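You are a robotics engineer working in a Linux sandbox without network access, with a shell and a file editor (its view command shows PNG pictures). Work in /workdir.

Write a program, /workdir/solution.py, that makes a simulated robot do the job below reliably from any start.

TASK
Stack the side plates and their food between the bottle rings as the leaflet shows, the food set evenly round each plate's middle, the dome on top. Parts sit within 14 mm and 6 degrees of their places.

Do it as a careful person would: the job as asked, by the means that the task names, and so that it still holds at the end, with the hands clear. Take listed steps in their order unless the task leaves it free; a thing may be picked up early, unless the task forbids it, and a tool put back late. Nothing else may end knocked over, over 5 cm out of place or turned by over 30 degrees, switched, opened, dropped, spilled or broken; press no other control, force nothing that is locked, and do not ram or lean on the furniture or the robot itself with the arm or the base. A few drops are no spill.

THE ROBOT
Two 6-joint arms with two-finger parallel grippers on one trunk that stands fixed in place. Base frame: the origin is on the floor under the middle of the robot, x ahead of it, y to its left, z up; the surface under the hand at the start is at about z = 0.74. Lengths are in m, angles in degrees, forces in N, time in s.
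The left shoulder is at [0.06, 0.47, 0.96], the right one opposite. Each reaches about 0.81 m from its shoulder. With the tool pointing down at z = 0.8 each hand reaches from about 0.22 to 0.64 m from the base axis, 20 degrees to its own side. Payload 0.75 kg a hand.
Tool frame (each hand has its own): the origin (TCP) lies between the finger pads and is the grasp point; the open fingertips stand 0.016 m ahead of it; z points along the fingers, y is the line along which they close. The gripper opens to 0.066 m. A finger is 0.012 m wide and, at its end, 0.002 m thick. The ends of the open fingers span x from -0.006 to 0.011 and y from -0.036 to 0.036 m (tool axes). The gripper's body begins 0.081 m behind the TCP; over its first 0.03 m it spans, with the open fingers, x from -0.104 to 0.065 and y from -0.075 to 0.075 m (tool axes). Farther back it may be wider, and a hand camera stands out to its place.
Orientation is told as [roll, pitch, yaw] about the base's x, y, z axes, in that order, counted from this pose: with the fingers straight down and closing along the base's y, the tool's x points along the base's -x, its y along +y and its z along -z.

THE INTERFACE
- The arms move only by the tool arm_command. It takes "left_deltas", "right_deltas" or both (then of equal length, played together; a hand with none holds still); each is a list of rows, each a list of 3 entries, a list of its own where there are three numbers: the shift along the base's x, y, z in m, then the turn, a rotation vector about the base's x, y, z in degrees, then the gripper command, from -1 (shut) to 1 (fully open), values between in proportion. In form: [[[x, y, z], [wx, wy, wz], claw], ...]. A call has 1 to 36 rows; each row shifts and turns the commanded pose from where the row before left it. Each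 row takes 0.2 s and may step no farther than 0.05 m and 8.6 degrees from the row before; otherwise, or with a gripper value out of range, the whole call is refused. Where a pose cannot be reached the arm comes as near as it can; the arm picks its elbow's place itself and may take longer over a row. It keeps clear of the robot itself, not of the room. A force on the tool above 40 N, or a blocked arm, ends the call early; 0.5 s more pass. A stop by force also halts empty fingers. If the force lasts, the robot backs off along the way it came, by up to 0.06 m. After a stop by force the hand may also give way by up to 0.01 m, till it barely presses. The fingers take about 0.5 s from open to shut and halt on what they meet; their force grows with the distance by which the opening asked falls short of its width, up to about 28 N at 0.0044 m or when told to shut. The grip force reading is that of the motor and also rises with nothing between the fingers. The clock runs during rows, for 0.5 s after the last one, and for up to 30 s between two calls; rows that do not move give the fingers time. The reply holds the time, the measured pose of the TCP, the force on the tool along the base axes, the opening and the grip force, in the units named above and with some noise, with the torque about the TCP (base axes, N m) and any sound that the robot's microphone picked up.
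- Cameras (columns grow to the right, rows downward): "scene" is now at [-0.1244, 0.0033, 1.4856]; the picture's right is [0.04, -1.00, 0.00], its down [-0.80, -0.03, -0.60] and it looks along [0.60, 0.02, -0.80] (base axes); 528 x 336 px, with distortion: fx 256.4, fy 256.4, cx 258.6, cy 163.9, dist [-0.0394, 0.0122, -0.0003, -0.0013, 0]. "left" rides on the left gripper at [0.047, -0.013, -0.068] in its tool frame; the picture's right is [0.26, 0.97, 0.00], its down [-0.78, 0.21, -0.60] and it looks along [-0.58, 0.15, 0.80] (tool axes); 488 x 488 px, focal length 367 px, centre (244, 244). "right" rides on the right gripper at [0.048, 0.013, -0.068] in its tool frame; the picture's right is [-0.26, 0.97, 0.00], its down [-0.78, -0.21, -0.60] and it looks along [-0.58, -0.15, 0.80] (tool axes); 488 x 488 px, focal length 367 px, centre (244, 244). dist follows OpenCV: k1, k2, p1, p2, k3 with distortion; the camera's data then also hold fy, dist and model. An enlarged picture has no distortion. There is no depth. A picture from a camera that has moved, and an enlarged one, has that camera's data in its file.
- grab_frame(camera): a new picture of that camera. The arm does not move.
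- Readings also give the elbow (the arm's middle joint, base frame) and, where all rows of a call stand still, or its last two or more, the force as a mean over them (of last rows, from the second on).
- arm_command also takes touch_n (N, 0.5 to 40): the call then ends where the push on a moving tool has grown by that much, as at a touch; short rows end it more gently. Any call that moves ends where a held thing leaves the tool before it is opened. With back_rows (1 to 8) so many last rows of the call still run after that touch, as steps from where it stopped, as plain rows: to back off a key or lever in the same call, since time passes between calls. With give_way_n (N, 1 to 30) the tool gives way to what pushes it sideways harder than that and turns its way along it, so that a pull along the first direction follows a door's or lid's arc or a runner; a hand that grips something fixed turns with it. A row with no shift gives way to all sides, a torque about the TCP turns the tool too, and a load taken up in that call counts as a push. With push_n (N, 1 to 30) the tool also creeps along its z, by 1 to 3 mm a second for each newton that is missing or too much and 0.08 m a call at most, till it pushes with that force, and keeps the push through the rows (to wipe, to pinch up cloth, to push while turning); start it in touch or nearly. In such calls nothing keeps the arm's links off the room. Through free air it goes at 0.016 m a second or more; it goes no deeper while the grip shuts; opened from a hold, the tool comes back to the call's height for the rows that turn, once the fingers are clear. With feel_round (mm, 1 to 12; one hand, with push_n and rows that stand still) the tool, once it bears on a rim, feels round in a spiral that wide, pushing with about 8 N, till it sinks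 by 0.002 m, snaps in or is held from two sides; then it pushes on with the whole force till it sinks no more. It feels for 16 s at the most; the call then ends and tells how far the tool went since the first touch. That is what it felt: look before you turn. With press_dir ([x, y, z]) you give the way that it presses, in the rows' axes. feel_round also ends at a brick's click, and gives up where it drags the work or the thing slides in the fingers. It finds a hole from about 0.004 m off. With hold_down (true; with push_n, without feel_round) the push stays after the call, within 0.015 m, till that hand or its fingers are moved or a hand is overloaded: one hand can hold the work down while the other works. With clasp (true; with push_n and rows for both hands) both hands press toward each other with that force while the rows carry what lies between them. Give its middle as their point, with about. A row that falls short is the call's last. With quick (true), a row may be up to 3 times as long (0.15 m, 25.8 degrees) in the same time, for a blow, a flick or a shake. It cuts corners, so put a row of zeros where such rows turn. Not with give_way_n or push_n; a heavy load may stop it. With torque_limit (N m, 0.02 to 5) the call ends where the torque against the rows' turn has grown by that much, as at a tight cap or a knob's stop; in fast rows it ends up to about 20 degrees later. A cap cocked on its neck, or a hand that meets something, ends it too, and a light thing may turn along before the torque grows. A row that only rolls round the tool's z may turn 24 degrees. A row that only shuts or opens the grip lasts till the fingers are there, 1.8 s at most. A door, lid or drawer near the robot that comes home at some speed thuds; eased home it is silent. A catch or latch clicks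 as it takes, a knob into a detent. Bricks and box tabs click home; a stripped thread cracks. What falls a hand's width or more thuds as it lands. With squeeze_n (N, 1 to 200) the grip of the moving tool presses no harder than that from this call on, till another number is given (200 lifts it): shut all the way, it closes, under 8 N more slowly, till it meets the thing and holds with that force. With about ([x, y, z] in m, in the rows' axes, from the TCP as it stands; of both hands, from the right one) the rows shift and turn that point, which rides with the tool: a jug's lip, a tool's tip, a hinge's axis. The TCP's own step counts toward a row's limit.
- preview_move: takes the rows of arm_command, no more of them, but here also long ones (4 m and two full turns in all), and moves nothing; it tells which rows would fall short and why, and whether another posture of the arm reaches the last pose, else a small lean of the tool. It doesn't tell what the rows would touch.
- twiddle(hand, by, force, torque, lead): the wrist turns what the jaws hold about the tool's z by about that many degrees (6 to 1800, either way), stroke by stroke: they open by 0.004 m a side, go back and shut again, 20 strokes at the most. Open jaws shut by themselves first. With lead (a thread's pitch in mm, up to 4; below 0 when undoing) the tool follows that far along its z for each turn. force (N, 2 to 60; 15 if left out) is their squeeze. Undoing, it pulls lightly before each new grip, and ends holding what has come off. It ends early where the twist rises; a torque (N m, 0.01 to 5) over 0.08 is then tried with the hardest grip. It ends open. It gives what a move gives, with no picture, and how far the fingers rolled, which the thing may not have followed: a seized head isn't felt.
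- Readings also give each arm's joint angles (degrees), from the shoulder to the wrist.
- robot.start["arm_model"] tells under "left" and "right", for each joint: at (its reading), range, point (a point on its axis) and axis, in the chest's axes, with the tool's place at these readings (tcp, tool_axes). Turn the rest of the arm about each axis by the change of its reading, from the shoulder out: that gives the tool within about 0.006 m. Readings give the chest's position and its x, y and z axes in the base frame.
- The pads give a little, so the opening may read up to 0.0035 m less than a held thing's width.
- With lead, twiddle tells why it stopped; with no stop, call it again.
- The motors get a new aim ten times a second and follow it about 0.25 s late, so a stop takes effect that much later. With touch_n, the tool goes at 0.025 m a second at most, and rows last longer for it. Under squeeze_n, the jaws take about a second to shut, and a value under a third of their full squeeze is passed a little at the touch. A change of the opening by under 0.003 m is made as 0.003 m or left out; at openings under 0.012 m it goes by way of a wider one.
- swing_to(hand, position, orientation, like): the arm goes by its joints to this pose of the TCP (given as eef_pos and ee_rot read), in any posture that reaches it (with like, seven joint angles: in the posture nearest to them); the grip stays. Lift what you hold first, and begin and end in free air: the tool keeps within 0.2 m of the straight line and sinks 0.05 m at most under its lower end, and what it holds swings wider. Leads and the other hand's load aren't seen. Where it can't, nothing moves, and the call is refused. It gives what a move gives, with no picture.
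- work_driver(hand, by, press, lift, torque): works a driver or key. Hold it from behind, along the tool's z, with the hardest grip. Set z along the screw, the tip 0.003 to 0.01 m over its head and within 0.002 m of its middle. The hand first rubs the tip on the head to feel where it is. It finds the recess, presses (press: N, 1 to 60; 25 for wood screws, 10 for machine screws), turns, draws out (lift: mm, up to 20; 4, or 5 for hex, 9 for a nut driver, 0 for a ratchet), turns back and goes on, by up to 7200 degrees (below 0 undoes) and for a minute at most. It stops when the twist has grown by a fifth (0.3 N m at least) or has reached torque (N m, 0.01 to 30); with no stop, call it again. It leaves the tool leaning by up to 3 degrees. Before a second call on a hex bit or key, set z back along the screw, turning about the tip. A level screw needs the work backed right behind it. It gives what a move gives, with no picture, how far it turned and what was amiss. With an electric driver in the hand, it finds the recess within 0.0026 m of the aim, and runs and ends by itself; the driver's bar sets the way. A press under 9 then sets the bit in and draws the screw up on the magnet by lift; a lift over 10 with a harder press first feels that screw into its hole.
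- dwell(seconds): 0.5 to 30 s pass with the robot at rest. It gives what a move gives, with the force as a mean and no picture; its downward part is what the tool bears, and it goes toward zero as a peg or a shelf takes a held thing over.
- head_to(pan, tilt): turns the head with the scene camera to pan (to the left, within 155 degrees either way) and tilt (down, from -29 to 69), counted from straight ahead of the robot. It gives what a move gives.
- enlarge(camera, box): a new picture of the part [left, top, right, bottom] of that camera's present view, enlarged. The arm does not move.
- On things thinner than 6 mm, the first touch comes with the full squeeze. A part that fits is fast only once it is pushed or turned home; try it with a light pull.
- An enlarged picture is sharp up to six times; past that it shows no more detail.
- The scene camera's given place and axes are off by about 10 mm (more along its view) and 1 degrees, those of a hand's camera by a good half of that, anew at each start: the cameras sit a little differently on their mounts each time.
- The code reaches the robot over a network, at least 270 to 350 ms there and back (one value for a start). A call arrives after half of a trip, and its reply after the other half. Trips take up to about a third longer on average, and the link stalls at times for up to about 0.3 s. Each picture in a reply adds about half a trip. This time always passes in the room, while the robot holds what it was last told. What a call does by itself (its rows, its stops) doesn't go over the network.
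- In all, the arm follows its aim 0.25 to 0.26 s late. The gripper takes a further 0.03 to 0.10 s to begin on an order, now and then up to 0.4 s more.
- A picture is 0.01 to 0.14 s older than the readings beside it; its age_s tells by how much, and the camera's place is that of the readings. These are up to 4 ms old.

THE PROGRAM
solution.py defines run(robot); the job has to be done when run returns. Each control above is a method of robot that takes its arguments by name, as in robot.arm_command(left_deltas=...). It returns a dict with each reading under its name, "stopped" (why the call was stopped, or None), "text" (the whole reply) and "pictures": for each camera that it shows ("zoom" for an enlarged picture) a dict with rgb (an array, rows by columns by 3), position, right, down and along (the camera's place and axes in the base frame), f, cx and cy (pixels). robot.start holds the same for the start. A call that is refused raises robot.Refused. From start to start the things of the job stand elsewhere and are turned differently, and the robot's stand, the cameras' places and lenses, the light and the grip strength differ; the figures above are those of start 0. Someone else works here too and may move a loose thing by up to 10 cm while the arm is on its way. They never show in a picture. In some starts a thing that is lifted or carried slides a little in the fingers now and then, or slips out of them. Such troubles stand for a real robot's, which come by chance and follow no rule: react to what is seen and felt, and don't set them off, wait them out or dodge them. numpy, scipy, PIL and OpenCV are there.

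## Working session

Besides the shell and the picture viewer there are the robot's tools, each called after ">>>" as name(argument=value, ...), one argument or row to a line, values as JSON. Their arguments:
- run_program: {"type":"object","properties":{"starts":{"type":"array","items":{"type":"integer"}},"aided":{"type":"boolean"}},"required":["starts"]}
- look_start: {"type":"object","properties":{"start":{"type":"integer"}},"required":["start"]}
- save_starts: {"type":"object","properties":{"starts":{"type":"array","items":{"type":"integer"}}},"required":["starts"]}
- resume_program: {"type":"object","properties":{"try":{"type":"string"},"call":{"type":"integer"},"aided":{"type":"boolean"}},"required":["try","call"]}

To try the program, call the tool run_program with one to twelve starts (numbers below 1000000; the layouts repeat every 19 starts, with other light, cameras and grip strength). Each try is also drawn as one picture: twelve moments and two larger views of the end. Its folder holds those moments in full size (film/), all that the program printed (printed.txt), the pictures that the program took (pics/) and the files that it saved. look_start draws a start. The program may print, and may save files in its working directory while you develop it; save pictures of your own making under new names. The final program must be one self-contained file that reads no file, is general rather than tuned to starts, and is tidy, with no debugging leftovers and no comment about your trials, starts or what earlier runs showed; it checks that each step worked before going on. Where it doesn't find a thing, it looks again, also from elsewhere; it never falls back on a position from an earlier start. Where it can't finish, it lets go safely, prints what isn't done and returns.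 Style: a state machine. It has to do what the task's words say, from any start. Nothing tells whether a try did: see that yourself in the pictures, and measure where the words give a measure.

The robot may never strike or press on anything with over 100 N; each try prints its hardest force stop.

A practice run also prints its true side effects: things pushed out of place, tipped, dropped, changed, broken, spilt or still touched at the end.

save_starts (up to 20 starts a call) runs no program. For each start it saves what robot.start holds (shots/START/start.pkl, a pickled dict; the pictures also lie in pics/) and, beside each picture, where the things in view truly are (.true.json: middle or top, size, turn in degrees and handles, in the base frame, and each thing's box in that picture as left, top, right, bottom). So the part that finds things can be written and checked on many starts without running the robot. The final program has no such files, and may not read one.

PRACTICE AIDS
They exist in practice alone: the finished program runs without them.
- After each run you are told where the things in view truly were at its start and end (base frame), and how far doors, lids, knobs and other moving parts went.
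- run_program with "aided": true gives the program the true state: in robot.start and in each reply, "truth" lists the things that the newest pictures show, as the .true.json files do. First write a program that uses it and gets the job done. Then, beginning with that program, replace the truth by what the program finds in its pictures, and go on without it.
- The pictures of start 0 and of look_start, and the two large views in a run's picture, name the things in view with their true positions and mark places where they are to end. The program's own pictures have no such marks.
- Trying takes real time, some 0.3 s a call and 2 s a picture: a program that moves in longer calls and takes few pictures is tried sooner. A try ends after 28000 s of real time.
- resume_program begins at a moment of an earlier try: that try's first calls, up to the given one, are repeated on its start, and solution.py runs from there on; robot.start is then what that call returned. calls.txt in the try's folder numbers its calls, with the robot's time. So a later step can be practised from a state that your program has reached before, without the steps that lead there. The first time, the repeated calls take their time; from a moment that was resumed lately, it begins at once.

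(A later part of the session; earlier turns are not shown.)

```bash
cd /workdir && cat src/p1* src/p2* src/p3*
```

```text
"""Builds the leaflet's plate stack: plates, food, bottle rings and the dome.

Things are found by fitting their outlines to the pictures. The same fit calibrates the
cameras and the soft arms. A state machine then moves one part at a time, looking before
each grasp and each release, and checking afterwards where the part has come to rest.
Lengths are in metres, angles in radians, and a pose is a 4 x 4 matrix in the base frame.
"""
import copy
import enum
import itertools
from dataclasses import dataclass, field

import cv2
import numpy as np
from scipy.spatial.transform import Rotation

cv2.setNumThreads(1)

MM = 1e-3
DEG = np.pi / 180
TABLE_Z = 0.74
X, Y, Z = np.eye(3)
DOWN = np.diag([-1.0, 1.0, -1.0])


# ---------------------------------------------------------------- geometry

def rotation(vector):
    return cv2.Rodrigues(np.asarray(vector, float))[0]


def pose(position=(0, 0, 0), axes=np.eye(3)):
    matrix = np.eye(4)
    matrix[:3, :3] = axes
    matrix[:3, 3] = position
    return matrix


def turn(vector):
    return pose(axes=rotation(vector))


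def inverse(frame):
    return np.linalg.inv(frame)


def apply(frame, points):
    """The points as placed by one frame, or by each of an array of frames."""
    return points @ np.swapaxes(frame[..., :3, :3], -1, -2) + frame[..., None, :3, 3]


def nudged(frame, twist):
    """The frame shifted by twist[:3] and turned about its own origin by twist[3:]."""
    return pose(frame[:3, 3] + twist[:3], rotation(twist[3:]) @ frame[:3, :3])


def shifted(frame, shift):
    return pose(shift) @ frame


def twist_between(start, end):
    spin = Rotation.from_matrix(end[:3, :3] @ start[:3, :3].T).as_rotvec()
    return np.r_[end[:3, 3] - start[:3, 3], spin]


def deviation(frame, goal):
    """The greater of the shift between two poses and of their turn on a lever of 0.1 m."""
    twist = twist_between(frame, goal)
    return max(np.linalg.norm(twist[:3]), 0.1 * np.linalg.norm(twist[3:]))


def twist_about(point, axes=np.eye(3)):
    """Maps a twist about a point, in the given axes, to one about the base frame's origin."""
    matrix = np.kron(np.eye(2), axes)
    matrix[:3, 3:] = np.cross(point, axes.T).T
    return matrix


def heading(frame):
    return np.arctan2(frame[1, 0], frame[0, 0])


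def tilt(frame):
    return np.arccos(np.clip(frame[2, 2], -1, 1))


def wrapped(angle, period=2 * np.pi):
    return (angle + period / 2) % period - period / 2


def unit(vectors):
    return vectors / (np.linalg.norm(vectors, axis=-1, keepdims=True) + 1e-12)


def span(limit, step):
    count = int(limit / step + 1e-6)
    return np.arange(-count, count + 1) * step


def square_grid(limit, step, first=X, second=Y):
    a, b = np.meshgrid(span(limit, step), span(limit, step))
    return np.outer(a, first) + np.outer(b, second)


def spaced(path, step):
    """Evenly spaced points on a polyline, and the index of the segment that each lies on."""
    run = np.r_[0, np.cumsum(np.linalg.norm(np.diff(path, axis=0), axis=1))]
    at = np.arange(step / 2, run[-1], step)
    points = np.column_stack([np.interp(at, run, axis) for axis in path.T])
    return points, np.searchsorted(run, at) - 1


def rounded_box(half_x, half_y, corner, z):
    """A closed level outline, anticlockwise from above; a circle if all three sizes agree."""
    quarters = []
    for index, (sx, sy) in enumerate([(1, 1), (-1, 1), (-1, -1), (1, -1)]):
        angle = (index + np.linspace(0, 1, 46)) * np.pi / 2
        quarters.append(np.c_[sx * (half_x - corner) + corner * np.cos(angle),
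                              sy * (half_y - corner) + corner * np.sin(angle), np.full(46, z)])
    return np.vstack(quarters + [quarters[0][:1]])


def circle(radius, z):
    return rounded_box(radius, radius, radius, z)


def loft(outlines, step):
    """Points on the skin that joins successive outlines with equally many corners."""
    points = []
    for lower, upper in zip(outlines[:-1], outlines[1:]):
        count = int(np.linalg.norm(upper - lower, axis=1).max() / step) + 2
        points += [spaced(lower + share * (upper - lower), step)[0]
                   for share in np.linspace(0, 1, count)]
    return np.vstack(points)


# ---------------------------------------------------------------- the robot's model

UPPER_ARM = np.array([0.0596, 0.0, 0.3])
FOREARM = 0.3
WRIST_TO_TCP = 0.1997
FULL_OPENING = 0.066
JOINT_LOW = np.array([-170, -100, 20, -170, 8, -172]) * DEG
JOINT_HIGH = np.array([170, 67, 165, 170, 122, 172]) * DEG
JOINT_PLAY = np.array([0.25, 0.65, 0.25, 0.05, 0.05, 0.25]) * DEG


def slab(z, x_from, x_to, y_from, y_to):
    corners = [(x_from, y_from), (x_to, y_from), (x_to, y_to), (x_from, y_to), (x_from, y_from)]
    return np.array([(x, y, z) for x, y in corners]) * MM


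FINGERTIP = [slab(16, -4, 9, 0, 2.5), slab(0, -9, 12.5, 0, 8), slab(-20, -15, 17, 0, 17)]
FINGER_ROOT = [FINGERTIP[-1], slab(-52, -27, 32, 0, 29), slab(-75, -27, 32, 0, 29)]
GRIPPER_BODY = [[slab(-75, -24, 32, -75, 75), slab(-105, -24, 32, -75, 75)],
                [slab(-68, 44, 66, -28, 28), slab(-100, 30, 66, -28, 28)],
                [slab(-95, -104, -20, -28, 28), slab(-148, -104, -20, -28, 28)],
                [slab(-105, -40, 40, -45, 45), slab(-235, -40, 40, -45, 45)]]


def both_fingers(points, opening):
    outward = points + Y * opening / 2
    return [outward, outward * [1, -1, 1]]


class Head:
    """The scene camera, with the error of the pose that it reports."""

    SPREAD = np.r_[[8 * MM] * 3, [0.8 * DEG] * 3]

    def __init__(self):
        self.offset = np.zeros(6)

    def camera(self, view):
        return nudged(view.told, self.offset)

    def jacobian(self, view):
        return twist_about(view.told[:3, 3])


class Arm:
    """One arm: its kinematics, and the errors between its readings and where it truly is."""

    JOINTS, BASE, MOUNT = slice(0, 6), slice(6, 12), slice(12, 18)
    SPREAD = np.r_[[1.5 * DEG] * 6, [4 * MM] * 3, [0.5 * DEG] * 3,
                   5 * MM, 4 * MM, 7 * MM, [0.6 * DEG] * 3]

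    def __init__(self, name, side):
        self.name = name
        self.side = side
        self.shoulder = np.array([0.06, 0.47 * side, 0.96])
        self.offset = np.zeros(18)
        self.joints = None
        self.opening = FULL_OPENING
        self.mount = None
        self.claw = 1.0
        self.aim = None
        self.in_step = False
        self.sag = np.zeros(6)
        self.play = np.zeros(6)
        self.failed_grasps = []

    def chain(self, joints):
        """Points on the joints' axes, those axes, and the tool's pose, as the robot reckons."""
        frame, points, axes = pose(self.shoulder), [], []
        links = [0 * Z, UPPER_ARM, FOREARM * Z, 0 * Z, 0 * Z, WRIST_TO_TCP * Z]
        for angle, axis, link in zip(joints, [Z, Y, Y, Z, Y, Z], links):
            points.append(frame[:3, 3])
            axes.append(frame[:3, :3] @ axis)
            frame = frame @ turn(angle * axis) @ pose(link)
        return np.array(points), np.array(axes), frame

    def reading(self, joints):
        return self.chain(joints)[2]

    def solve(self, tools):
        """Joint angles for one or many tool poses as the robot reckons; NaN out of reach."""
        wrist = tools[..., :3, 3] - WRIST_TO_TCP * tools[..., :3, 2] - self.shoulder
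        pan = np.arctan2(wrist[..., 1], wrist[..., 0])
        upper, crook = np.linalg.norm(UPPER_ARM), np.arctan2(UPPER_ARM[0], UPPER_ARM[2])
        cosine = ((wrist ** 2).sum(-1) - upper ** 2 - FOREARM ** 2) / (2 * upper * FOREARM)
        bend = np.arccos(np.where(np.abs(cosine) < 1, cosine, np.nan))
        lift = (np.arctan2(np.hypot(wrist[..., 0], wrist[..., 1]), wrist[..., 2])
                - np.arctan2(FOREARM * np.sin(bend), upper + FOREARM * np.cos(bend)))
        slope = lift + bend
        ahead = np.stack([np.sin(slope) * np.cos(pan), np.sin(slope) * np.sin(pan),
                          np.cos(slope)], -1)
        aside = np.stack([-np.sin(pan), np.cos(pan), 0 * pan], -1)
        hand = np.stack([np.cross(aside, ahead), aside, ahead], -2) @ tools[..., :3, :3]
        return np.stack([pan, lift - crook, bend + crook,
                         np.arctan2(hand[..., 1, 2], hand[..., 0, 2]),
                         np.arccos(np.clip(hand[..., 2, 2], -1, 1)),
                         np.arctan2(hand[..., 2, 1], -hand[..., 2, 0])], -1)

    def refine(self, reading):
        """Makes the joint readings finer by the tool's pose as the robot reckons it."""
        joints = self.solve(reading)
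        if np.abs(joints - self.joints).max() < 2 * DEG:
            self.joints = joints

    def base_error(self):
        return nudged(pose(self.shoulder), self.offset[self.BASE]) @ pose(-self.shoulder)

    def tool_at(self, joints):
        """Where the tool truly is at these joint readings."""
        return self.base_error() @ self.reading(joints + self.offset[self.JOINTS])

    @property
    def tool(self):
        return self.tool_at(self.joints)

    def joints_for(self, tools):
        """The joint readings at which the tool truly has these poses."""
        return self.solve(inverse(self.base_error()) @ tools) - self.offset[self.JOINTS]

    def camera(self, view):
        """The hand camera's true pose; in the tool's frame for a view without joint angles."""
        mounted = nudged(view.told, self.offset[self.MOUNT])
        return mounted if view.joints is None else self.tool_at(view.joints) @ mounted

    def slope(self, joints, mount):
        """How the hand's camera moves with each of the offsets."""
        columns, tool = np.zeros((6, 18)), np.eye(4)
        if joints is not None:
            points, axes, tool = self.chain(joints + self.offset[self.JOINTS])
            columns[:, self.JOINTS] = np.c_[np.cross(points, axes), axes].T
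            columns[:, self.BASE] = twist_about(self.shoulder)
        columns[:, self.MOUNT] = twist_about((tool @ mount)[:3, 3], tool[:3, :3])
        return columns

    def jacobian(self, view):
        return self.slope(view.joints, view.told)

    def blocks(self):
        """Convex sets of points that together enclose the arm as it stands."""
        parts = [np.vstack(part) for part in GRIPPER_BODY]
        parts += both_fingers(np.vstack(FINGERTIP + FINGER_ROOT[:2]), self.opening)
        parts += both_fingers(np.vstack(FINGER_ROOT[1:]), self.opening)
        tool = self.tool
        shoulder, elbow, wrist = self.chain(self.joints)[0][1:4]
        crook = shoulder + rotation(self.joints[0] * Z) @ rotation(self.joints[1] * Y) @ (UPPER_ARM * Z)
        ball = unit(np.array(list(itertools.product((-1, 0, 1), repeat=3))))
        links = [np.vstack([start + radius * ball, end + radius * ball]) for start, end, radius
                 in [(shoulder, crook, 0.035), (crook, elbow, 0.04), (elbow, wrist, 0.06)]]
        return [apply(tool, part) for part in parts] + links


# ---------------------------------------------------------------- the things' shapes

@dataclass
class Rim:
    """A curve that shows as an edge, where all the faces with these `normals` are in sight."""
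    cue: str
    points: np.ndarray
    tangents: np.ndarray
    normals: list


def rim(cue, path, step=6 * MM, normals=()):
    points, segments = spaced(path, step)
    return Rim(cue, points, unit(np.diff(path, axis=0))[segments],
               [np.broadcast_to(each, path.shape)[segments] for each in normals])


@dataclass
class Hull:
    """A convex body whose silhouette shows as an edge; cut faces lack the `peel`'s normals."""
    cue: str
    points: np.ndarray
    peel: np.ndarray = None


@dataclass(eq=False, repr=False)
class Shape:
    """What is known of a kind of thing, in a frame at its middle with z up when it rests.

    `topples` are the turns to the other ways in which it can lie. It is clear below `opaque`.
    """
    name: str
    skin: np.ndarray
    symmetry: int
    rims: list = field(default_factory=list)
    hull: Hull = None
    topples: tuple = ()
    opaque: float = -1.0

    def __post_init__(self):
        self.rest = -self.skin[:, 2].min()
        self.radius = np.hypot(self.skin[:, 0], self.skin[:, 1]).max()


PLATE_FLOOR = 0.006
BOARD_HEIGHT = 0.010


def bottle_outline(z, scale=1.0):
    return rounded_box(0.0643 * scale, 0.0643 * scale, 0.035 * scale, z)


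def plate_shape(name):
    floor = PLATE_FLOOR - 0.010
    profile = [(0.001, floor), (0.082, floor), (0.092, 0.010), (0.0955, 0.010), (0.084, -0.010),
               (0.05, -0.010)]
    skin = loft([circle(r, z) for r, z in profile], 2 * MM)
    return Shape(name, skin, 0, [rim('cool', circle(0.0955, 0.0095))])


def ring_shape():
    skin = loft([bottle_outline(-0.03), bottle_outline(0.03)], 2 * MM)
    rims = [rim('line', bottle_outline(z)) for z in (-0.029, 0.029)]
    return Shape('bottle ring', skin, 4, rims, opaque=1.0)


def dome_shape():
    outlines = [bottle_outline(-0.052), bottle_outline(-0.018), bottle_outline(0.006, 0.8),
                circle(0.0205, 0.032), circle(0.0205, 0.052), circle(0.001, 0.052)]
    rims = [rim('line', bottle_outline(-0.051)), rim('cool', circle(0.0205, 0.0515), 4 * MM)]
    return Shape('dome', loft(outlines, 2 * MM), 4, rims, opaque=0.032)


def board_shape():
    outlines = [rounded_box(0.13, 0.0625, 0.002, z) for z in (-0.005, 0.005)]
    skin = loft(outlines + [rounded_box(0.069, 0.0015, 0.001, 0.005)], 2 * MM)
    return Shape('board', skin, 2, [rim('light', outlines[1], 8 * MM)])


def apple_shape():
    """A wedge that lies on one cut face, with its peel toward +y."""
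    core, wedge = np.array([0, -15.2, -13.5]) * MM, 69 * DEG
    angle = np.linspace(0, np.pi, 21)
    crease = np.c_[np.r_[25, 28.2 * np.cos(angle), -25], np.r_[2, 9 + 20 * np.sin(angle), 2],
                   np.zeros(23)] * MM
    outward = unit((crease - 9 * MM * Y) * [1, 2, 0])
    turns = [rotation(part * X) for part in np.linspace(0, wedge, 9)]
    arcs, peel = [core + crease @ each.T for each in turns], [outward @ each.T for each in turns]
    skin = loft([arcs[0] * X + core] + arcs + [arcs[-1] * X + core], 1.5 * MM)
    rims = [rim('yellow', arcs[0], 3 * MM, [peel[0], -Z]),
            rim('yellow', arcs[-1][::-1], 3 * MM, [peel[-1][::-1], turns[-1] @ Z])]
    return Shape('apple piece', skin, 1, rims, Hull('yellow', np.vstack(arcs), np.vstack(peel)),
                 (-(np.pi + wedge) / 2 * X,))


def brownie_shape():
    outlines = [rounded_box(0.0225 - inset, 0.017 - inset, 0.002, z)[::8]
                for inset, z in [(0.001, -0.013), (0, -0.0115), (0, 0.0115), (0.001, 0.013)]]
    lids = [outlines[end] * [0.3, 0.02, 1] for end in (0, -1)]
    return Shape('brownie', loft(lids[:1] + outlines + lids[1:], 1.5 * MM), 2, [],
                 Hull('brown', np.vstack(outlines)), (np.pi / 2 * X, np.pi / 2 * Y))


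def pepper_shape():
    """A flattened cone with its stalk toward +x."""
    angle = np.linspace(0, 2 * np.pi, 25)
    profile = [(-30, 2.6), (-27, 6.4), (-14, 10.5), (0, 13), (13.4, 13.6), (18.6, 12), (21.8, 8),
               (22, 2.5), (30, 2)]
    hoops = [np.c_[np.full(25, x), wide * np.cos(angle),
                   0.08 * x + 0.83 * wide * np.sin(angle)] * MM for x, wide in profile]
    return Shape('pepper', loft(hoops, 1.5 * MM), 1, [], Hull('red', np.vstack(hoops[:-2])))


def finger_shape():
    edge = np.array([[17.1, 56.3, -30], [8.7, 33.2, 15.7], [-3.5, 33.2, 15.7], [-3.5, 34.2, 15.7],
                     [-14.1, 36.4, -20]]) * MM
    paths = [edge, edge[::-1] * [1, -1, 1]]
    return Shape('open fingers', edge, 1, [rim('dark', path, 3 * MM) for path in paths])


NAVY, BLUE, PATTERNED = PLATES = [plate_shape(colour + ' plate')
                                  for colour in ('navy', 'pale blue', 'patterned')]
APPLE, BROWNIE, PEPPER = FOOD = [apple_shape(), brownie_shape(), pepper_shape()]
RING, DOME, BOARD, FINGERS = ring_shape(), dome_shape(), board_shape(), finger_shape()


class Thing:
    """A thing and its believed pose: a first guess, and a fitted offset in the pivot's frame."""

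    def __init__(self, shape, frame, pivot=None):
        self.shape = shape
        self.place(frame, pivot)
        self.score = self.visible = self.merit = 0.0
        self.doubtful = self.seen_close = False
        self.usual_misfit = 0.0

    def place(self, frame, pivot=None):
        self.pivot = pose(frame[:3, 3]) if pivot is None else pivot
        self.guess = inverse(self.pivot) @ frame
        self.offset = np.zeros(6)

    @property
    def pose(self):
        return self.pivot @ nudged(np.eye(4), self.offset) @ self.guess

    @property
    def centre(self):
        return self.pose[:3, 3]

    def skin(self, stride=1):
        return apply(self.pose, self.shape.skin[::stride])

    def jacobian(self, view):
        return twist_about((self.pivot @ pose(self.offset[:3]))[:3, 3], self.pivot[:3, :3])
```

```bash
cd /workdir && cat src/p4* 
```

```text
# ---------------------------------------------------------------- fitting outlines to pictures

# Each cue turns colour into a value that is high on the thing, with the least edge that counts.
CUES = {
    'cool': (lambda r, g, b: b - r, 3.5),
    'line': (lambda r, g, b: np.minimum(np.minimum(r, g), b), 3.0),
    'yellow': (lambda r, g, b: 100 * (g - b) / (g + b + 20), 2.5),
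    'flesh': (lambda r, g, b: 60 * np.log(g + 10) + 60 * (g - b) / (g + b + 20), 2.5),
    'dark': (lambda r, g, b: -60 * np.log(g + 10), 3.5),
    'red': (lambda r, g, b: 100 * (r - g) / (r + g + 20), 3.0),
    'brown': (lambda r, g, b: 200 * (r - g) / (r + g + 20) - 100 * (g - b) / (g + b + 20)
              - 30 * np.log(g + 10), 4.0),
    'light': (lambda r, g, b: 60 * np.log(g + 10), 1.5),
    'warm': (lambda r, g, b: 100 * (r - b) / (r + b + 20), 3.0),
}
RIM_WIDTH = 0.9 * MM
WAYS = 16


def camera_pose(picture):
    axes = np.column_stack([picture['right'], picture['down'], picture['along']])
    return pose(picture['position'], Rotation.from_matrix(axes).as_matrix())


class View:
    """A picture with the camera that took it. `offset` is this picture's own small error.

    `clear` marks the pixels that are free of the arms; `screen` tells for each pixel below
    what height other things hide a point.
    """

    def __init__(self, picture, rig, joints=None):
        self.rgb = np.ascontiguousarray(picture['rgb'], np.uint8)
        self.focal = picture['f']
        self.middle = np.array([picture['cx'], picture['cy']]) - 0.5
        self.told = camera_pose(picture)
        self.rig = rig
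        self.joints = joints
        if joints is not None:
            self.told = inverse(rig.reading(joints)) @ self.told
        self.offset = np.zeros(6)
        self.clear = np.ones(self.rgb.shape[:2], np.uint8)
        self.screen = np.zeros(self.rgb.shape[:2], np.float32)
        self.cache = {}
        self.refresh()

    def refresh(self):
        self.camera = nudged(self.rig.camera(self), self.offset)

    def jacobian(self, view):
        return twist_about(self.camera[:3, 3])

    def depth(self, points):
        return (points - self.camera[:3, 3]) @ self.camera[:3, 2]

    def project(self, points):
        local = (points - self.camera[:3, 3]) @ self.camera[:3, :3]
        return self.middle + self.focal * local[..., :2] / np.maximum(local[..., 2:], 0.01)

    def on_level(self, pixels, z):
        """Where the rays through these pixels meet the level plane at height z."""
        rays = np.c_[(pixels - self.middle) / self.focal, np.ones(len(pixels))]
        rays = rays @ self.camera[:3, :3].T
        return self.camera[:3, 3] + rays * (z - self.camera[2, 3]) / rays[:, 2:]

    def cells(self, points):
        """The rows and columns in which points show, and which of the points do."""
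        column, row = np.rint(self.project(points)).astype(int).T
        rows, columns = self.clear.shape
        inside = (row >= 0) & (row < rows) & (column >= 0) & (column < columns)
        return (row % rows, column % columns), inside & (self.depth(points) > 0.02)

    def sees(self, points):
        cells, inside = self.cells(points)
        return inside & (self.clear[cells] > 0) & (self.screen[cells] < points[:, 2])

    def behind(self, points, zoom):
        """The view as screened by the surfaces on which these points lie."""
        points = points[self.cells(points)[1]]
        points = points[points[:, 2].argsort()]
        screen = np.zeros_like(self.screen)
        screen[self.cells(points)[0]] = points[:, 2] - 3.5 * MM
        view = copy.copy(self)
        view.screen = cv2.dilate(screen, np.ones((3 + 2 * round(1.5 * MM * zoom),) * 2, np.uint8))
        return view

    def zoom_at(self, point):
        """Pixels to the metre at this point."""
        return self.focal / max(self.depth(point), 0.06)

    def cover(self, mask, points, value, margin):
        """Paints the outline of a convex set of points, grown by `margin` pixels."""
        points = points[self.depth(points) > 0.008]
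        if len(points) > 2:
            hull = cv2.convexHull(np.clip(self.project(points), -9e3, 9e3).astype(np.int32))
            cv2.fillConvexPoly(mask, hull, value)
            cv2.polylines(mask, [hull], True, value, 2 * margin + 1)

    def cue(self, name):
        return CUES[name][0](*(channel.astype(np.float32) for channel in cv2.split(self.rgb)))

    def features(self, name, zoom):
        """Slopes of a cue, or curvatures for thin lines, in % of its least edge."""
        blur = max(1.0, round(2 * zoom * (RIM_WIDTH if name == 'line' else 0.3 * MM)) / 2)
        if (name, blur) not in self.cache:
            image = cv2.GaussianBlur(self.cue(name), (0, 0), blur) / CUES[name][1]
            if name == 'line':
                orders, gain = [(2, 0), (1, 1), (0, 2)], -blur ** 2 / 4
            else:
                orders, gain = [(1, 0), (0, 1)], np.sqrt(blur) / 8
            self.cache[name, blur] = np.dstack(
                [cv2.Sobel(image, cv2.CV_32F, *order, scale=100 * gain).astype(np.int16)
                 for order in orders])
        return self.cache[name, blur]

    def thick_edges(self, name, zoom, step):
        """For each way that an edge may face, how well one shows within half a step, in %."""
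        radius = max(1, round(0.5 * step * zoom))
        if (name, radius, 'thick') not in self.cache:
            features = self.features(name, zoom).astype(np.float32)
            scale = 100 * self.clear / np.hypot(np.linalg.norm(features, axis=2), 150)
            layers = []
            for angle in np.arange(WAYS) * 2 * np.pi / WAYS:
                weights = weights_across(features, np.array([[np.cos(angle), np.sin(angle)]]))
                layer = cv2.dilate((features @ weights[0] * scale).astype(np.float32),
                                   np.ones((2 * radius + 1,) * 2, np.uint8))
                layer -= cv2.blur(layer, (10 * radius + 1,) * 2)
                layers.append(np.pad(layer[1:-1, 1:-1], 1).clip(-100, 100).astype(np.int8))
            self.cache[name, radius, 'thick'] = np.array(layers)
        return self.cache[name, radius, 'thick']


def sample(image, pixels, border=None):
    """The image's values at an array of pixels; `border` is the value outside it."""
    grid = pixels.astype(np.float32).reshape(len(pixels), -1, 2)
    mode = cv2.BORDER_REPLICATE if border is None else cv2.BORDER_CONSTANT
    values = cv2.remap(image, grid, None, cv2.INTER_LINEAR, None, mode, border or 0)
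    return values.reshape(pixels.shape[:-1] + image.shape[2:])


def facing(view, points, normals):
    return (unit(view.camera[:3, 3] - points) * normals).sum(1)


def silhouette(view, hull, frame):
    """A convex body's edge as cue, points and tangents, with that of cut faces apart."""
    corners = apply(frame, hull.points)
    order = cv2.convexHull(view.project(corners).astype(np.float32), clockwise=True,
                           returnPoints=False).ravel()
    order = np.r_[order, order[0]]
    points, segments = spaced(corners[order], 3 * MM)
    sides = np.diff(corners[order], axis=0)[segments]
    if hull.peel is None:
        return [(hull.cue, points, sides)]
    hidden = facing(view, corners[order], hull.peel[order] @ frame[:3, :3].T) < -0.15
    cut = hidden[segments] | hidden[segments + 1] | (np.linalg.norm(sides, axis=1) > 0.02)
    return [(hull.cue, points[~cut], sides[~cut]), ('flesh', points[cut], sides[cut])]


def outline(view, shape, frame):
    """The outline in parts: cue, points, and their normals in the picture, toward the thing."""
    parts = silhouette(view, shape.hull, frame) if shape.hull else []
    for curve in shape.rims:
        points, shown = apply(frame, curve.points), np.ones(len(curve.points), bool)
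        for normals in curve.normals:
            shown &= facing(view, points, normals @ frame[:3, :3].T) > 0.1
        parts.append((curve.cue, points[shown], curve.tangents[shown] @ frame[:3, :3].T))
    return [(cue, points, unit(view.project(points + unit(tangents) * 1e-4)
                               - view.project(points))[:, ::-1] * [1, -1])
            for cue, points, tangents in parts if len(points)]


def weights_across(features, normals):
    """The weights that give the features' response along each of these normals."""
    nx, ny = normals.T
    weights = normals if features.shape[-1] == 2 else np.c_[nx * nx, 2 * nx * ny, ny * ny]
    return weights.astype(np.float32)


class Edges:
    """The picture's edge strength along the normals of a thing's outline in one view."""

    def __init__(self, view, thing, blur):
        self.total = self.count = 0
        strengths, slopes = [], []
        zoom = view.zoom_at(thing.centre)
        self.width = max(1.5, blur * zoom)
        self.steps = span(2.5 * self.width + 2, 0.7).astype(np.float32)
        for cue, points, normals in outline(view, thing.shape, thing.pose):
            self.total += len(points)
            seen = view.sees(points)
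            if not seen.any():
                continue
            points, normals = points[seen], normals[seen]
            pixels = view.project(points)
            track = pixels[:, None] + self.steps[:, None] * normals[:, None]
            features = sample(view.features(cue, zoom), track) / np.float32(100)
            strength = np.einsum('psk,pk->ps', features, weights_across(features, normals))
            shown = sample(view.clear, track, 0) * (sample(view.screen, track) < points[:, 2:])
            strengths.append(np.clip(strength, 0, 7) * shown)
            local = np.c_[normals * view.focal, -((pixels - view.middle) * normals).sum(1)]
            push = local @ view.camera[:3, :3].T / view.depth(points)[:, None]
            slopes.append(np.c_[push, np.cross(points, push)])
        if strengths:
            self.strength, self.slope = np.vstack(strengths), np.vstack(slopes)
            self.count = len(self.slope)

    def match(self, twist):
        """For each point, how surely an edge lies near it after this twist, and where."""
        gap = (self.steps - (self.slope @ twist)[:, None]) / self.width
        weight = self.strength ** 2 * np.exp(-0.5 * gap ** 2)
        peak = weight.max(1)
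        trust = peak / (peak + 1) * np.exp(-0.25 * gap[np.arange(self.count), weight.argmax(1)] ** 2)
        return trust, weight @ self.steps / (weight.sum(1) + 1e-9)

    def normal_equations(self, twist):
        trust, shift = self.match(twist)
        weighted = self.slope.T * trust / self.width ** 2
        return weighted @ self.slope, weighted @ shift


def blurs(widest):
    """The shrinking search widths of a fit that starts about this far off."""
    return list(np.geomspace(widest, 0.8 * MM, 2 + int(2 * np.log2(widest / MM)))) + [0.8 * MM]


def adjust(pairs, spreads, widest):
    """Moves things and cameras till the outlines lie on the edges in each (view, thing) pair.

    `spreads` maps whatever may move to how far its offset is expected to stray from zero.
    """
    ends = np.cumsum([len(spread) for spread in spreads.values()])
    slots = {owner: slice(end - len(spreads[owner]), end) for owner, end in zip(spreads, ends)}
    prior = np.concatenate(list(spreads.values())) ** -2.0
    views = list(dict.fromkeys(view for view, _ in pairs))
    for blur in blurs(widest):
        rigs = {view: view.rig.jacobian(view) for view in views if view.rig in slots}
        terms = []
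        for view, thing in pairs:
            edges = Edges(view, thing, blur)
            if edges.count:
                chain = np.zeros((6, len(prior)))
                if thing in slots:
                    chain[:, slots[thing]] = thing.jacobian(view)
                if view in slots:
                    chain[:, slots[view]] = -view.jacobian(view)
                if view in rigs:
                    chain[:, slots[view.rig]] = -rigs[view]
                terms.append((edges, chain))
        pull = -prior * np.concatenate([owner.offset for owner in slots])
        step = np.zeros(len(prior))
        for _ in range(3):
            matrix, vector = np.diag(prior), pull.copy()
            for edges, chain in terms:
                a, b = edges.normal_equations(chain @ step)
                matrix += chain.T @ a @ chain
                vector += chain.T @ b
            step = np.linalg.solve(matrix, vector)
        for owner, slot in slots.items():
            owner.offset = owner.offset + step[slot]
        for view in views:
            if view in slots or view in rigs:
                view.refresh()


def agreement(views, thing):
    """The share of the visible outline that lies on edges, and the share that is visible."""
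    found = count = 0.0
    visible = 0.0
    for view in views:
        edges = Edges(view, thing, 1.0 * MM)
        if edges.count:
            found += edges.match(np.zeros(6))[0].sum()
            count += edges.count
            visible = max(visible, edges.count / edges.total)
    return found / (count + 2), visible


def sweep(view, placed, shifts, step):
    """How well the outlines of these (shape, pose) pairs lie on edges after each shift."""
    score, count = np.zeros(len(shifts), np.float32), 1
    rows, columns = view.clear.shape
    shifts = (shifts @ view.camera[:3, :3]).T.astype(np.float32)
    middle = (view.middle + 0.5).astype(np.float32)
    for shape, frame in placed:
        zoom = view.zoom_at(frame[:3, 3])
        for cue, points, normals in outline(view, shape, frame):
            count += len(points)
            edges = view.thick_edges(cue, zoom, step)
            ways = np.rint(np.arctan2(normals[:, 1], normals[:, 0]) * WAYS / (2 * np.pi)) % WAYS
            local = apply(inverse(view.camera), points).astype(np.float32)
            for part in np.array_split(np.arange(len(local)), 1 + len(local) * len(score) // 100000):
                x, y, z = local[part].T[..., None] + shifts[:, None]
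                scale = view.focal / np.maximum(z, 0.01)
                column = (x * scale + middle[0]).clip(0, columns - 1).astype(np.int32)
                row = (y * scale + middle[1]).clip(0, rows - 1).astype(np.int32)
                way = ways[part, None].astype(np.int32)
                score += edges.take((way * rows + row) * columns + column).sum(0)
    return score / (100 * count)
```

```bash
cd /workdir && cat src/p5* 
```

```text
# ---------------------------------------------------------------- finding things

CELL = 2 * MM
MAP_CORNER = np.array([0.0, -1.1])
MAP_SHAPE = (560, 1100)
FLOOR, WALL = 0.0, 2.0
SURE = {**dict.fromkeys(PLATES + [RING, DOME], 0.55),
        APPLE: 0.58, BROWNIE: 0.66, PEPPER: 0.6, BOARD: 0.45}
LEVEL = np.r_[0.03, 0.03, 0.3 * MM, 0.1 * DEG, 0.1 * DEG, 20 * DEG]
NUDGED = np.r_[3 * MM, 3 * MM, 0.5 * MM, 0.1 * DEG, 0.1 * DEG, 3 * DEG]
LOOSE = np.r_[0.03, 0.03, 4 * MM, 15 * DEG, 15 * DEG, 20 * DEG]


def cell_centres():
    return (np.dstack(np.indices(MAP_SHAPE)) + 0.5) * CELL + MAP_CORNER


class Ground:
    """A map of how high the table and whatever stands on it reach."""

    def __init__(self, heights):
        self.grown = {0: heights}

    @staticmethod
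    def cells(points):
        index = ((points[..., :2] - MAP_CORNER) / CELL).astype(int)
        return index[..., 0].clip(0, MAP_SHAPE[0] - 1), index[..., 1].clip(0, MAP_SHAPE[1] - 1)

    def bearing(self, things):
        heights = self.grown[0].copy()
        for thing in things:
            skin = thing.skin()
            np.maximum.at(heights, self.cells(skin), skin[:, 2])
        return Ground(cv2.morphologyEx(heights, cv2.MORPH_CLOSE, np.ones((2, 2), np.uint8)))

    def height(self, points, margin=0):
        """The greatest height within `margin` of each point."""
        cells = round(margin / CELL)
        if cells not in self.grown:
            disc = cv2.getStructuringElement(cv2.MORPH_ELLIPSE, (2 * cells + 1,) * 2)
            self.grown[cells] = cv2.dilate(self.grown[0], disc)
        return self.grown[cells][self.cells(points)]

    def blanketed(self):
        """The ground with room left for any of the things to stand anywhere."""
        return Ground(np.maximum(self.grown[0], np.float32(TABLE_Z + 2 * DOME.rest)))

    def gap(self, points, margin):
        return (points[..., 2] - self.height(points, margin)).min(-1, initial=np.inf)

    def landings(self, shape, axes, places):
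        """The places, at the heights where a thing with these axes meets the ground there."""
        skin = shape.skin[::len(shape.skin) // (40 if shape in FOOD else 150)] @ axes.T
        under = self.height(places[:, None] + skin * [0.85, 0.85, 0], 0 if shape in FOOD else CELL)
        return np.c_[places[:, :2], (under - skin[:, 2]).max(1)]

    def supports(self, shape, frame):
        """The heights on which a level thing might lie here, the likeliest first."""
        under = self.height(apply(frame, shape.skin[::7]))
        heights = []
        shares = [50, 20, 80] if shape in FOOD else [99, 50]
        for z in np.percentile(under, shares, method='nearest'):
            if FLOOR < z < WALL and all(abs(z - other) > 3 * MM for other in heights):
                heights.append(z)
        return heights or [TABLE_Z]


def top_view(pictures, head, cell=1.25 * MM):
    """Joins pictures of the scene camera into one that looks straight down from its place."""
    position = np.asarray(pictures[0]['position'])
    near, far, side = 0.14, 1.1, 1.05
    size = round((far - near) / cell), round(2 * side / cell)
    view = View({'rgb': np.zeros(size + (3,), np.uint8), 'f': (position[2] - TABLE_Z) / cell,
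                 'cx': (side - position[1]) / cell, 'cy': (far - position[0]) / cell,
                 'position': position, 'right': -Y, 'down': -X, 'along': -Z}, head)
    corners = square_grid(0.3, 0.3)[[0, 2, 6, 8]] + [0.5, 0, TABLE_Z]
    view.clear[:] = 0
    for picture in pictures:
        part = View(picture, head)
        warp = cv2.getPerspectiveTransform(*(np.float32(each.project(corners)) for each in (part, view)))
        seen = cv2.warpPerspective(np.pad(part.clear[2:-2, 2:-2], 2), warp, size[::-1]) > 0
        view.rgb[seen] = cv2.warpPerspective(part.rgb, warp, size[::-1])[seen]
        view.clear[seen] = 1
    view.rgb[view.clear == 0] = np.median(view.rgb[view.clear > 0], axis=0)
    return view


def table_colour(view, cue):
    """The value of a cue on the bare table, taken from the region in front of the robot."""
    points = square_grid(0.2, 0.01, X, 3 * Y) + [0.52, 0, TABLE_Z]
    pixels = view.project(points[view.sees(points)])
    return np.median(sample(view.cue(cue), pixels) if len(pixels) > 50 else view.cue(cue))


def map_table(view, things=None):
    """The fixed ground: the table's top, with whatever lies round it counted as a wall.

    Given the things that are known, any other large one on the table is a wall too.
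    """
    warmth = cv2.GaussianBlur(view.cue('warm'), (0, 0), 2)
    wood, grey = table_colour(view, 'warm'), np.percentile(warmth[view.clear > 0], 15)
    bare = ((warmth > grey + 0.4 * (wood - grey)) & (view.clear > 0)).astype(np.uint8)
    for thing in things or []:
        view.cover(bare, thing.skin(5), 1, 10)
    places = np.dstack([cell_centres(), np.full(MAP_SHAPE, TABLE_Z)])
    bare = cv2.morphologyEx(sample(bare, view.project(places), 0), cv2.MORPH_OPEN, np.ones((9, 9)))
    _, labels, stats, _ = cv2.connectedComponentsWithStats(bare)
    bare = (labels == 1 + stats[1:, cv2.CC_STAT_AREA].argmax()).astype(np.uint8)
    top = cv2.fillConvexPoly(np.zeros_like(bare), cv2.convexHull(cv2.findNonZero(bare)), 1)
    front = np.flatnonzero(top.mean(1) > 0.5 * top.mean(1).max())[0] + 25
    heights = np.where(top, TABLE_Z, WALL).astype(np.float32)
    heights[:front][(top[:front] == 0) & (top[front:front + 100].max(0) > 0)] = FLOOR
    if things:
        heights[cv2.morphologyEx(top & ~bare, cv2.MORPH_OPEN, np.ones((35, 35))) > 0] = WALL
    return Ground(heights)


def turns_of(shape, step):
    if not shape.symmetry:
        return [0.0]
    period = 2 * np.pi / shape.symmetry
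    return np.linspace(0, period, round(period / step), endpoint=False)


def attitudes(shape):
    """The axes with which a thing may lie: food on any side, the rest level or leaning."""
    if shape in FOOD:
        return [rotation(yaw * Z) @ rotation(topple)
                for topple in (0 * X, *shape.topples) for yaw in turns_of(shape, 12 * DEG)]
    leans = [rotation(way * Z) @ X * angle * DEG
             for angle in (9, 21) for way in np.arange(8) * np.pi / 4]
    return [rotation(lean) @ rotation(yaw * Z)
            for lean in [0 * X] + leans for yaw in turns_of(shape, 9 * DEG)]


def topple_of(shape, frame):
    """The turn from upright to the way of lying that this pose is nearest to."""
    return max((0 * X, *shape.topples), key=lambda topple: frame[2, :3] @ rotation(topple)[2])


def lying_flat(shape, frame):
    """The nearest axes with which the thing lies flat."""
    up = frame[:3, :3] @ rotation(topple_of(shape, frame))[2]
    return rotation(unit(np.cross(up, Z)) * np.arccos(np.clip(up[2], -1, 1))) @ frame[:3, :3]


def is_toppled(thing):
    return topple_of(thing.shape, thing.pose).any()


def laid(shape, place, axes, support):
    """The pose at this place in which a thing with these axes reaches down to `support`."""
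    return pose([place[0], place[1], support - (shape.skin @ axes[2]).min()], axes)


def level_pose(shape, place, yaw, support):
    return laid(shape, place, rotation(yaw * Z), support)


def fitted(shape, frame, views, spread, widest=5 * MM, pivot=None):
    thing = Thing(shape, frame, pivot)
    adjust([(view, thing) for view in views], {thing: spread}, widest)
    thing.place(thing.pose)
    thing.score, thing.visible = agreement(views, thing)
    return thing


def enough_shows(shape, share):
    return share > (0.5 if shape in FOOD else 0.25)


def is_sure(thing):
    return thing.score > SURE[thing.shape] and enough_shows(thing.shape, thing.visible)


def distance(thing, other):
    return np.linalg.norm(thing.centre - other.centre)


def displacement(thing, other):
    """How far apart the rims of two fits of a thing lie."""
    twist = twist_between(thing.pose, other.pose)
    spin = np.linalg.norm(twist[3:] * [1, 1, thing.shape.symmetry > 0])
    return np.hypot(np.linalg.norm(twist[:3]), spin * thing.shape.radius)


def best_rest(shape, frame, views, ground):
    """The best fit near this pose that rests on the ground: flat, unless plainly askew."""
    def weighed(start, spread):
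        thing = fitted(shape, start, views, spread)
        skin = apply(thing.pose, shape.skin[::3] * [0.88, 0.88, 1])
        overhang = skin[:, 2].min() - ground.height(thing.centre, 2 * MM) > 4 * MM
        thing.merit = (thing.score * min(1, 0.5 + thing.visible) - 0.05 * is_toppled(thing)
                       - 0.03 * np.clip(abs(ground.gap(skin, 0)) / MM - 2.5, 0, 10)
                       - (0.07 if spread is LOOSE else 0.15 * (overhang and shape in FOOD)))
        return thing

    fits = [weighed(laid(shape, frame[:3, 3], lying_flat(shape, frame), z), LEVEL)
            for z in ground.supports(shape, frame)]
    starts = [max(fits, key=lambda thing: thing.merit).pose, frame]
    for axis in (X, -X, Y, -Y) * (shape in FOOD):
        start = nudged(starts[0], np.r_[0 * X, rotation(heading(frame) * Z) @ axis * 20 * DEG])
        gap = ground.gap(apply(start, shape.skin[::3]), 0)
        starts.append(shifted(start, -Z * np.clip(gap, -0.015, 0.015)))
    return max(fits + [weighed(start, LOOSE) for start in starts], key=lambda thing: thing.merit)


def is_apart(places, things):
    gaps = [np.linalg.norm(places - thing.centre, axis=-1) - 1.7 * thing.shape.rest
            for thing in things]
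    return np.min(gaps + [np.ones(places.shape[:-1])], 0) > 0


def locate(shape, centre, views, ground, reach, known):
    """The best fit within `reach` of a point, however the thing lies, but not on a known one."""
    tile, step = (0.025, 2.5 * MM) if shape in FOOD else (0.05, 5 * MM)
    middles = square_grid(reach, 2 * tile) + centre
    guesses = []
    for middle, axes in itertools.product(middles, attitudes(shape)):
        places = ground.landings(shape, axes, square_grid(tile, step) + middle)
        start = pose(np.r_[middle[:2], places[:, 2].min().clip(TABLE_Z, 1)], axes)
        scores = is_apart(places, known) * sum(
            sweep(view, [(shape, start)], places - start[:3, 3], 1.3 * step) for view in views)
        guesses.append((scores.max(), pose(places[scores.argmax()], axes)))
    guesses.sort(key=lambda guess: -guess[0])
    fits = [fitted(shape, start, views, LOOSE, 2 * step) for _, start in guesses[:6 * len(views)]]
    fits.sort(key=lambda thing: -thing.score * is_apart(thing.centre, known))
    rests = [best_rest(shape, start, views, ground)
             for start in [guesses[0][1]] + [thing.pose for thing in fits[:len(views)]]]
    return best_apart(rests, known)


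def best_apart(fits, known):
    """The best of these fits; one that coincides with a known thing counts for nothing."""
    for fit in fits:
        if not is_apart(fit.centre, known):
            fit.score = fit.merit = 0.0
    return max(fits, key=lambda fit: fit.merit)


def screened(view, things, subject):
    """The view as these things screen the subject. Food does not show through clear walls."""
    skins = [thing.skin()[(thing.shape.skin[:, 2] > thing.shape.opaque) | (subject.shape in FOOD)]
             for thing in things]
    return view.behind(np.vstack(skins + [np.zeros((0, 3))]), view.zoom_at(subject.centre))


def plate_likeness(view, frame):
    """How much a plate looks like each kind, by the colours on the outer part of its floor."""
    floor = np.vstack([circle(radius, -0.004) for radius in (0.066, 0.072, 0.078)])
    pixels = view.project(apply(frame, floor))
    red, green, blue = sample(view.rgb, pixels).T + 1.0
    dim, middle, bright = np.percentile(green, [15, 50, 85])
    coolness = np.median((blue - red) / (blue + red))
    return {NAVY: 0, BLUE: min(coolness / 0.17, middle / 75) - 1,
            PATTERNED: np.log(bright / (1.8 * dim + 10))}


def name_plates(view, plates, kinds):
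    """Gives each plate the one of these kinds that suits it best."""
    likeness = [plate_likeness(view, plate.pose) for plate in plates]
    best = max(itertools.permutations(kinds, len(plates)),
               key=lambda order: sum(each[kind] for each, kind in zip(likeness, order)))
    for plate, kind in zip(plates, best):
        plate.shape = kind
    return plates


def find_outlines(view, shape, ground, known, count):
    """The likeliest `count` plates, rings, domes or boards on the table that are not yet known."""
    places = square_grid(0.9, 6 * MM) + 0.5 * X
    under = ground.height(places)
    places = places[(FLOOR < under) & (under < WALL) & view.sees(places + TABLE_Z * Z)]
    for thing in known:
        places = places[np.linalg.norm(places[:, :2] - thing.centre[:2], axis=1) > 0.05]
    if not len(places):
        return []
    yaws = turns_of(shape, 0.6 * DEG / shape.radius)
    scores = np.array([sweep(view, [(shape, level_pose(shape, 0 * X, yaw, TABLE_Z))], places, 7 * MM)
                       for yaw in yaws])
    found = []
    for _ in range(count + 3):
        which, where = np.unravel_index(scores.argmax(), scores.shape)
        start = level_pose(shape, places[where], yaws[which], TABLE_Z)
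        found.append(best_rest(shape, start, [view], ground))
        scores[:, np.linalg.norm(places - places[where], axis=1) < 0.06] = -1
    return likeliest(found, count)


def likeliest(things, count):
    things = [thing for thing in things if thing.merit > 0.6 * SURE[thing.shape]]
    return sorted(things, key=lambda thing: -thing.merit)[:count]


def food_likeness(view, shape):
    """A map of how much the colours about each pixel look like this food."""
    yellow, red, brown = (cv2.GaussianBlur(view.cue(cue), (0, 0), 1) - table_colour(view, cue)
                          for cue in ('yellow', 'red', 'brown'))
    likeness = {APPLE: 2 * yellow * (red < 12), PEPPER: red - 15,
                BROWNIE: np.minimum(brown, 40) * (red > -5) * (red < 18)}[shape]
    return np.maximum(likeness, 0).astype(np.float32)


def find_food(view, shape, ground, known, count):
    """The likeliest `count` pieces of a food that are not yet known."""
    likeness, found = food_likeness(view, shape) * view.clear, []
    zoom = view.focal / (view.camera[2, 3] - TABLE_Z)
    for _ in range(count + 8):
        pieces = known + [thing for thing in found if is_sure(thing)]
        for thing in pieces:
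            view.cover(likeness, thing.skin(5), 0, 2)
        _, peak, _, pixel = cv2.minMaxLoc(cv2.GaussianBlur(likeness, (0, 0), 7 * MM * zoom))
        if peak < 7 or len(pieces) == len(known) + count:
            break
        cv2.circle(likeness, pixel, int(0.022 * zoom), 0, -1)
        ray = np.vstack([view.on_level(np.array([pixel]), z)
                         for z in TABLE_Z + np.arange(0.2, 0.013, -2 * MM)])
        under = ground.height(ray)
        place = ray[np.argmax(np.r_[((ray[:, 2] < under + 0.016) & (under < WALL))[:-1], True])]
        if FLOOR < ground.height(place) < WALL:
            views = [screened(view, pieces, Thing(shape, pose(place)))]
            found.append(locate(shape, place, views, ground, 0, known + found))
    return likeliest(found, count)


STOCK = {**dict.fromkeys(PLATES, 1), RING: 2, DOME: 1, BOARD: 1, APPLE: 3, BROWNIE: 2, PEPPER: 2}


def reach_toward(thing, point):
    """How near the thing comes to a point, as seen from above."""
    return np.linalg.norm(thing.skin(3)[:, :2] - point[:2], axis=1).min()


def bears(plate, thing):
    return (plate.shape in PLATES and thing.skin(3)[:, 2].min() > plate.centre[2] - 8 * MM
            and np.linalg.norm((plate.centre - thing.centre)[:2]) < plate.shape.radius)


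class Scene:
    """What is believed to stand where. `mirages` were found once, but not there from near."""

    def __init__(self):
        self.table = None
        self.things = []
        self.mirages = []

    def of(self, shape):
        return [thing for thing in self.things if thing.shape is shape]

    def missing(self, shape):
        return STOCK[shape] - len(self.of(shape))

    def lacking(self):
        return [shape for shape in STOCK if shape is not BOARD and self.missing(shape)]

    def besides(self, *things):
        return [other for other in self.things if other not in things]

    def doubtful(self):
        return [thing for thing in self.things if thing.doubtful]

    def ground(self, *without):
        return self.table.bearing(self.besides(*without))

    def under(self, thing):
        return self.table.bearing([other for other in self.besides(thing) if other.shape is BOARD
                                   or other.centre[2] < thing.centre[2] - 4 * MM])

    def views_of(self, thing, views):
        return [screened(view, self.besides(thing), thing) for view in views]

    def shows(self, thing, views):
        """The share of the thing's outline that the best of these views would show."""
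        return agreement(self.views_of(thing, views), thing)[1]

    def measure(self, thing, views, reach=None):
        """Fits a thing anew in close views: where it is believed to be, else within `reach`."""
        views, ground = self.views_of(thing, views), self.under(thing)
        alike = [other for other in self.besides(thing) if not other.doubtful
                 and (other.shape is thing.shape or {other.shape, thing.shape} <= {*PLATES})]
        fits = [best_rest(thing.shape, thing.pose, views, ground)]
        if reach and best_apart(fits, alike).merit < 0.8:
            fits.append(locate(thing.shape, thing.centre, views, ground, reach, alike))
        fit = best_apart(fits, alike)
        thing.score, thing.seen_close, thing.doubtful = fit.score, is_sure(fit), not is_sure(fit)
        if is_sure(fit):
            thing.usual_misfit *= displacement(thing, fit) < 5 * MM
            thing.place(fit.pose)
        return is_sure(fit)

    def check(self, view, *without):
        """Casts doubt on each thing that no longer shows where it is believed to be."""
        for thing in self.besides(*without, *self.of(BOARD)):
            fit = fitted(thing.shape, thing.pose, self.views_of(thing, [view]), NUDGED, 4 * MM)
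            misfit = max(displacement(thing, fit) / (6 * MM),
                         (1 - fit.score) / (1 - 0.8 * SURE[thing.shape]))
            if enough_shows(thing.shape, fit.visible) and misfit > max(1, thing.usual_misfit + 0.3):
                thing.doubtful, thing.usual_misfit = True, misfit

    def discover(self, view):
        """Searches a view for all that is missing, and gives what it has found."""
        count = len(self.things)
        kinds = [shape for shape in PLATES if self.missing(shape)]
        if kinds:
            plates = find_outlines(view, NAVY, self.ground(), self.things + self.mirages, len(kinds))
            self.things += name_plates(view, plates, kinds)
        for shape in [RING, DOME, BOARD] + FOOD:
            if self.missing(shape):
                find = find_food if shape in FOOD else find_outlines
                known = [thing for thing in self.things + self.mirages
                         if shape not in FOOD or thing.shape in FOOD]
                view.cache.clear()
                self.things += find(view, shape, self.ground(), known, self.missing(shape))
        view.cache.clear()
        self.things = [thing for thing in self.things if thing.shape is not BOARD or is_sure(thing)]
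        return self.things[count:]
```

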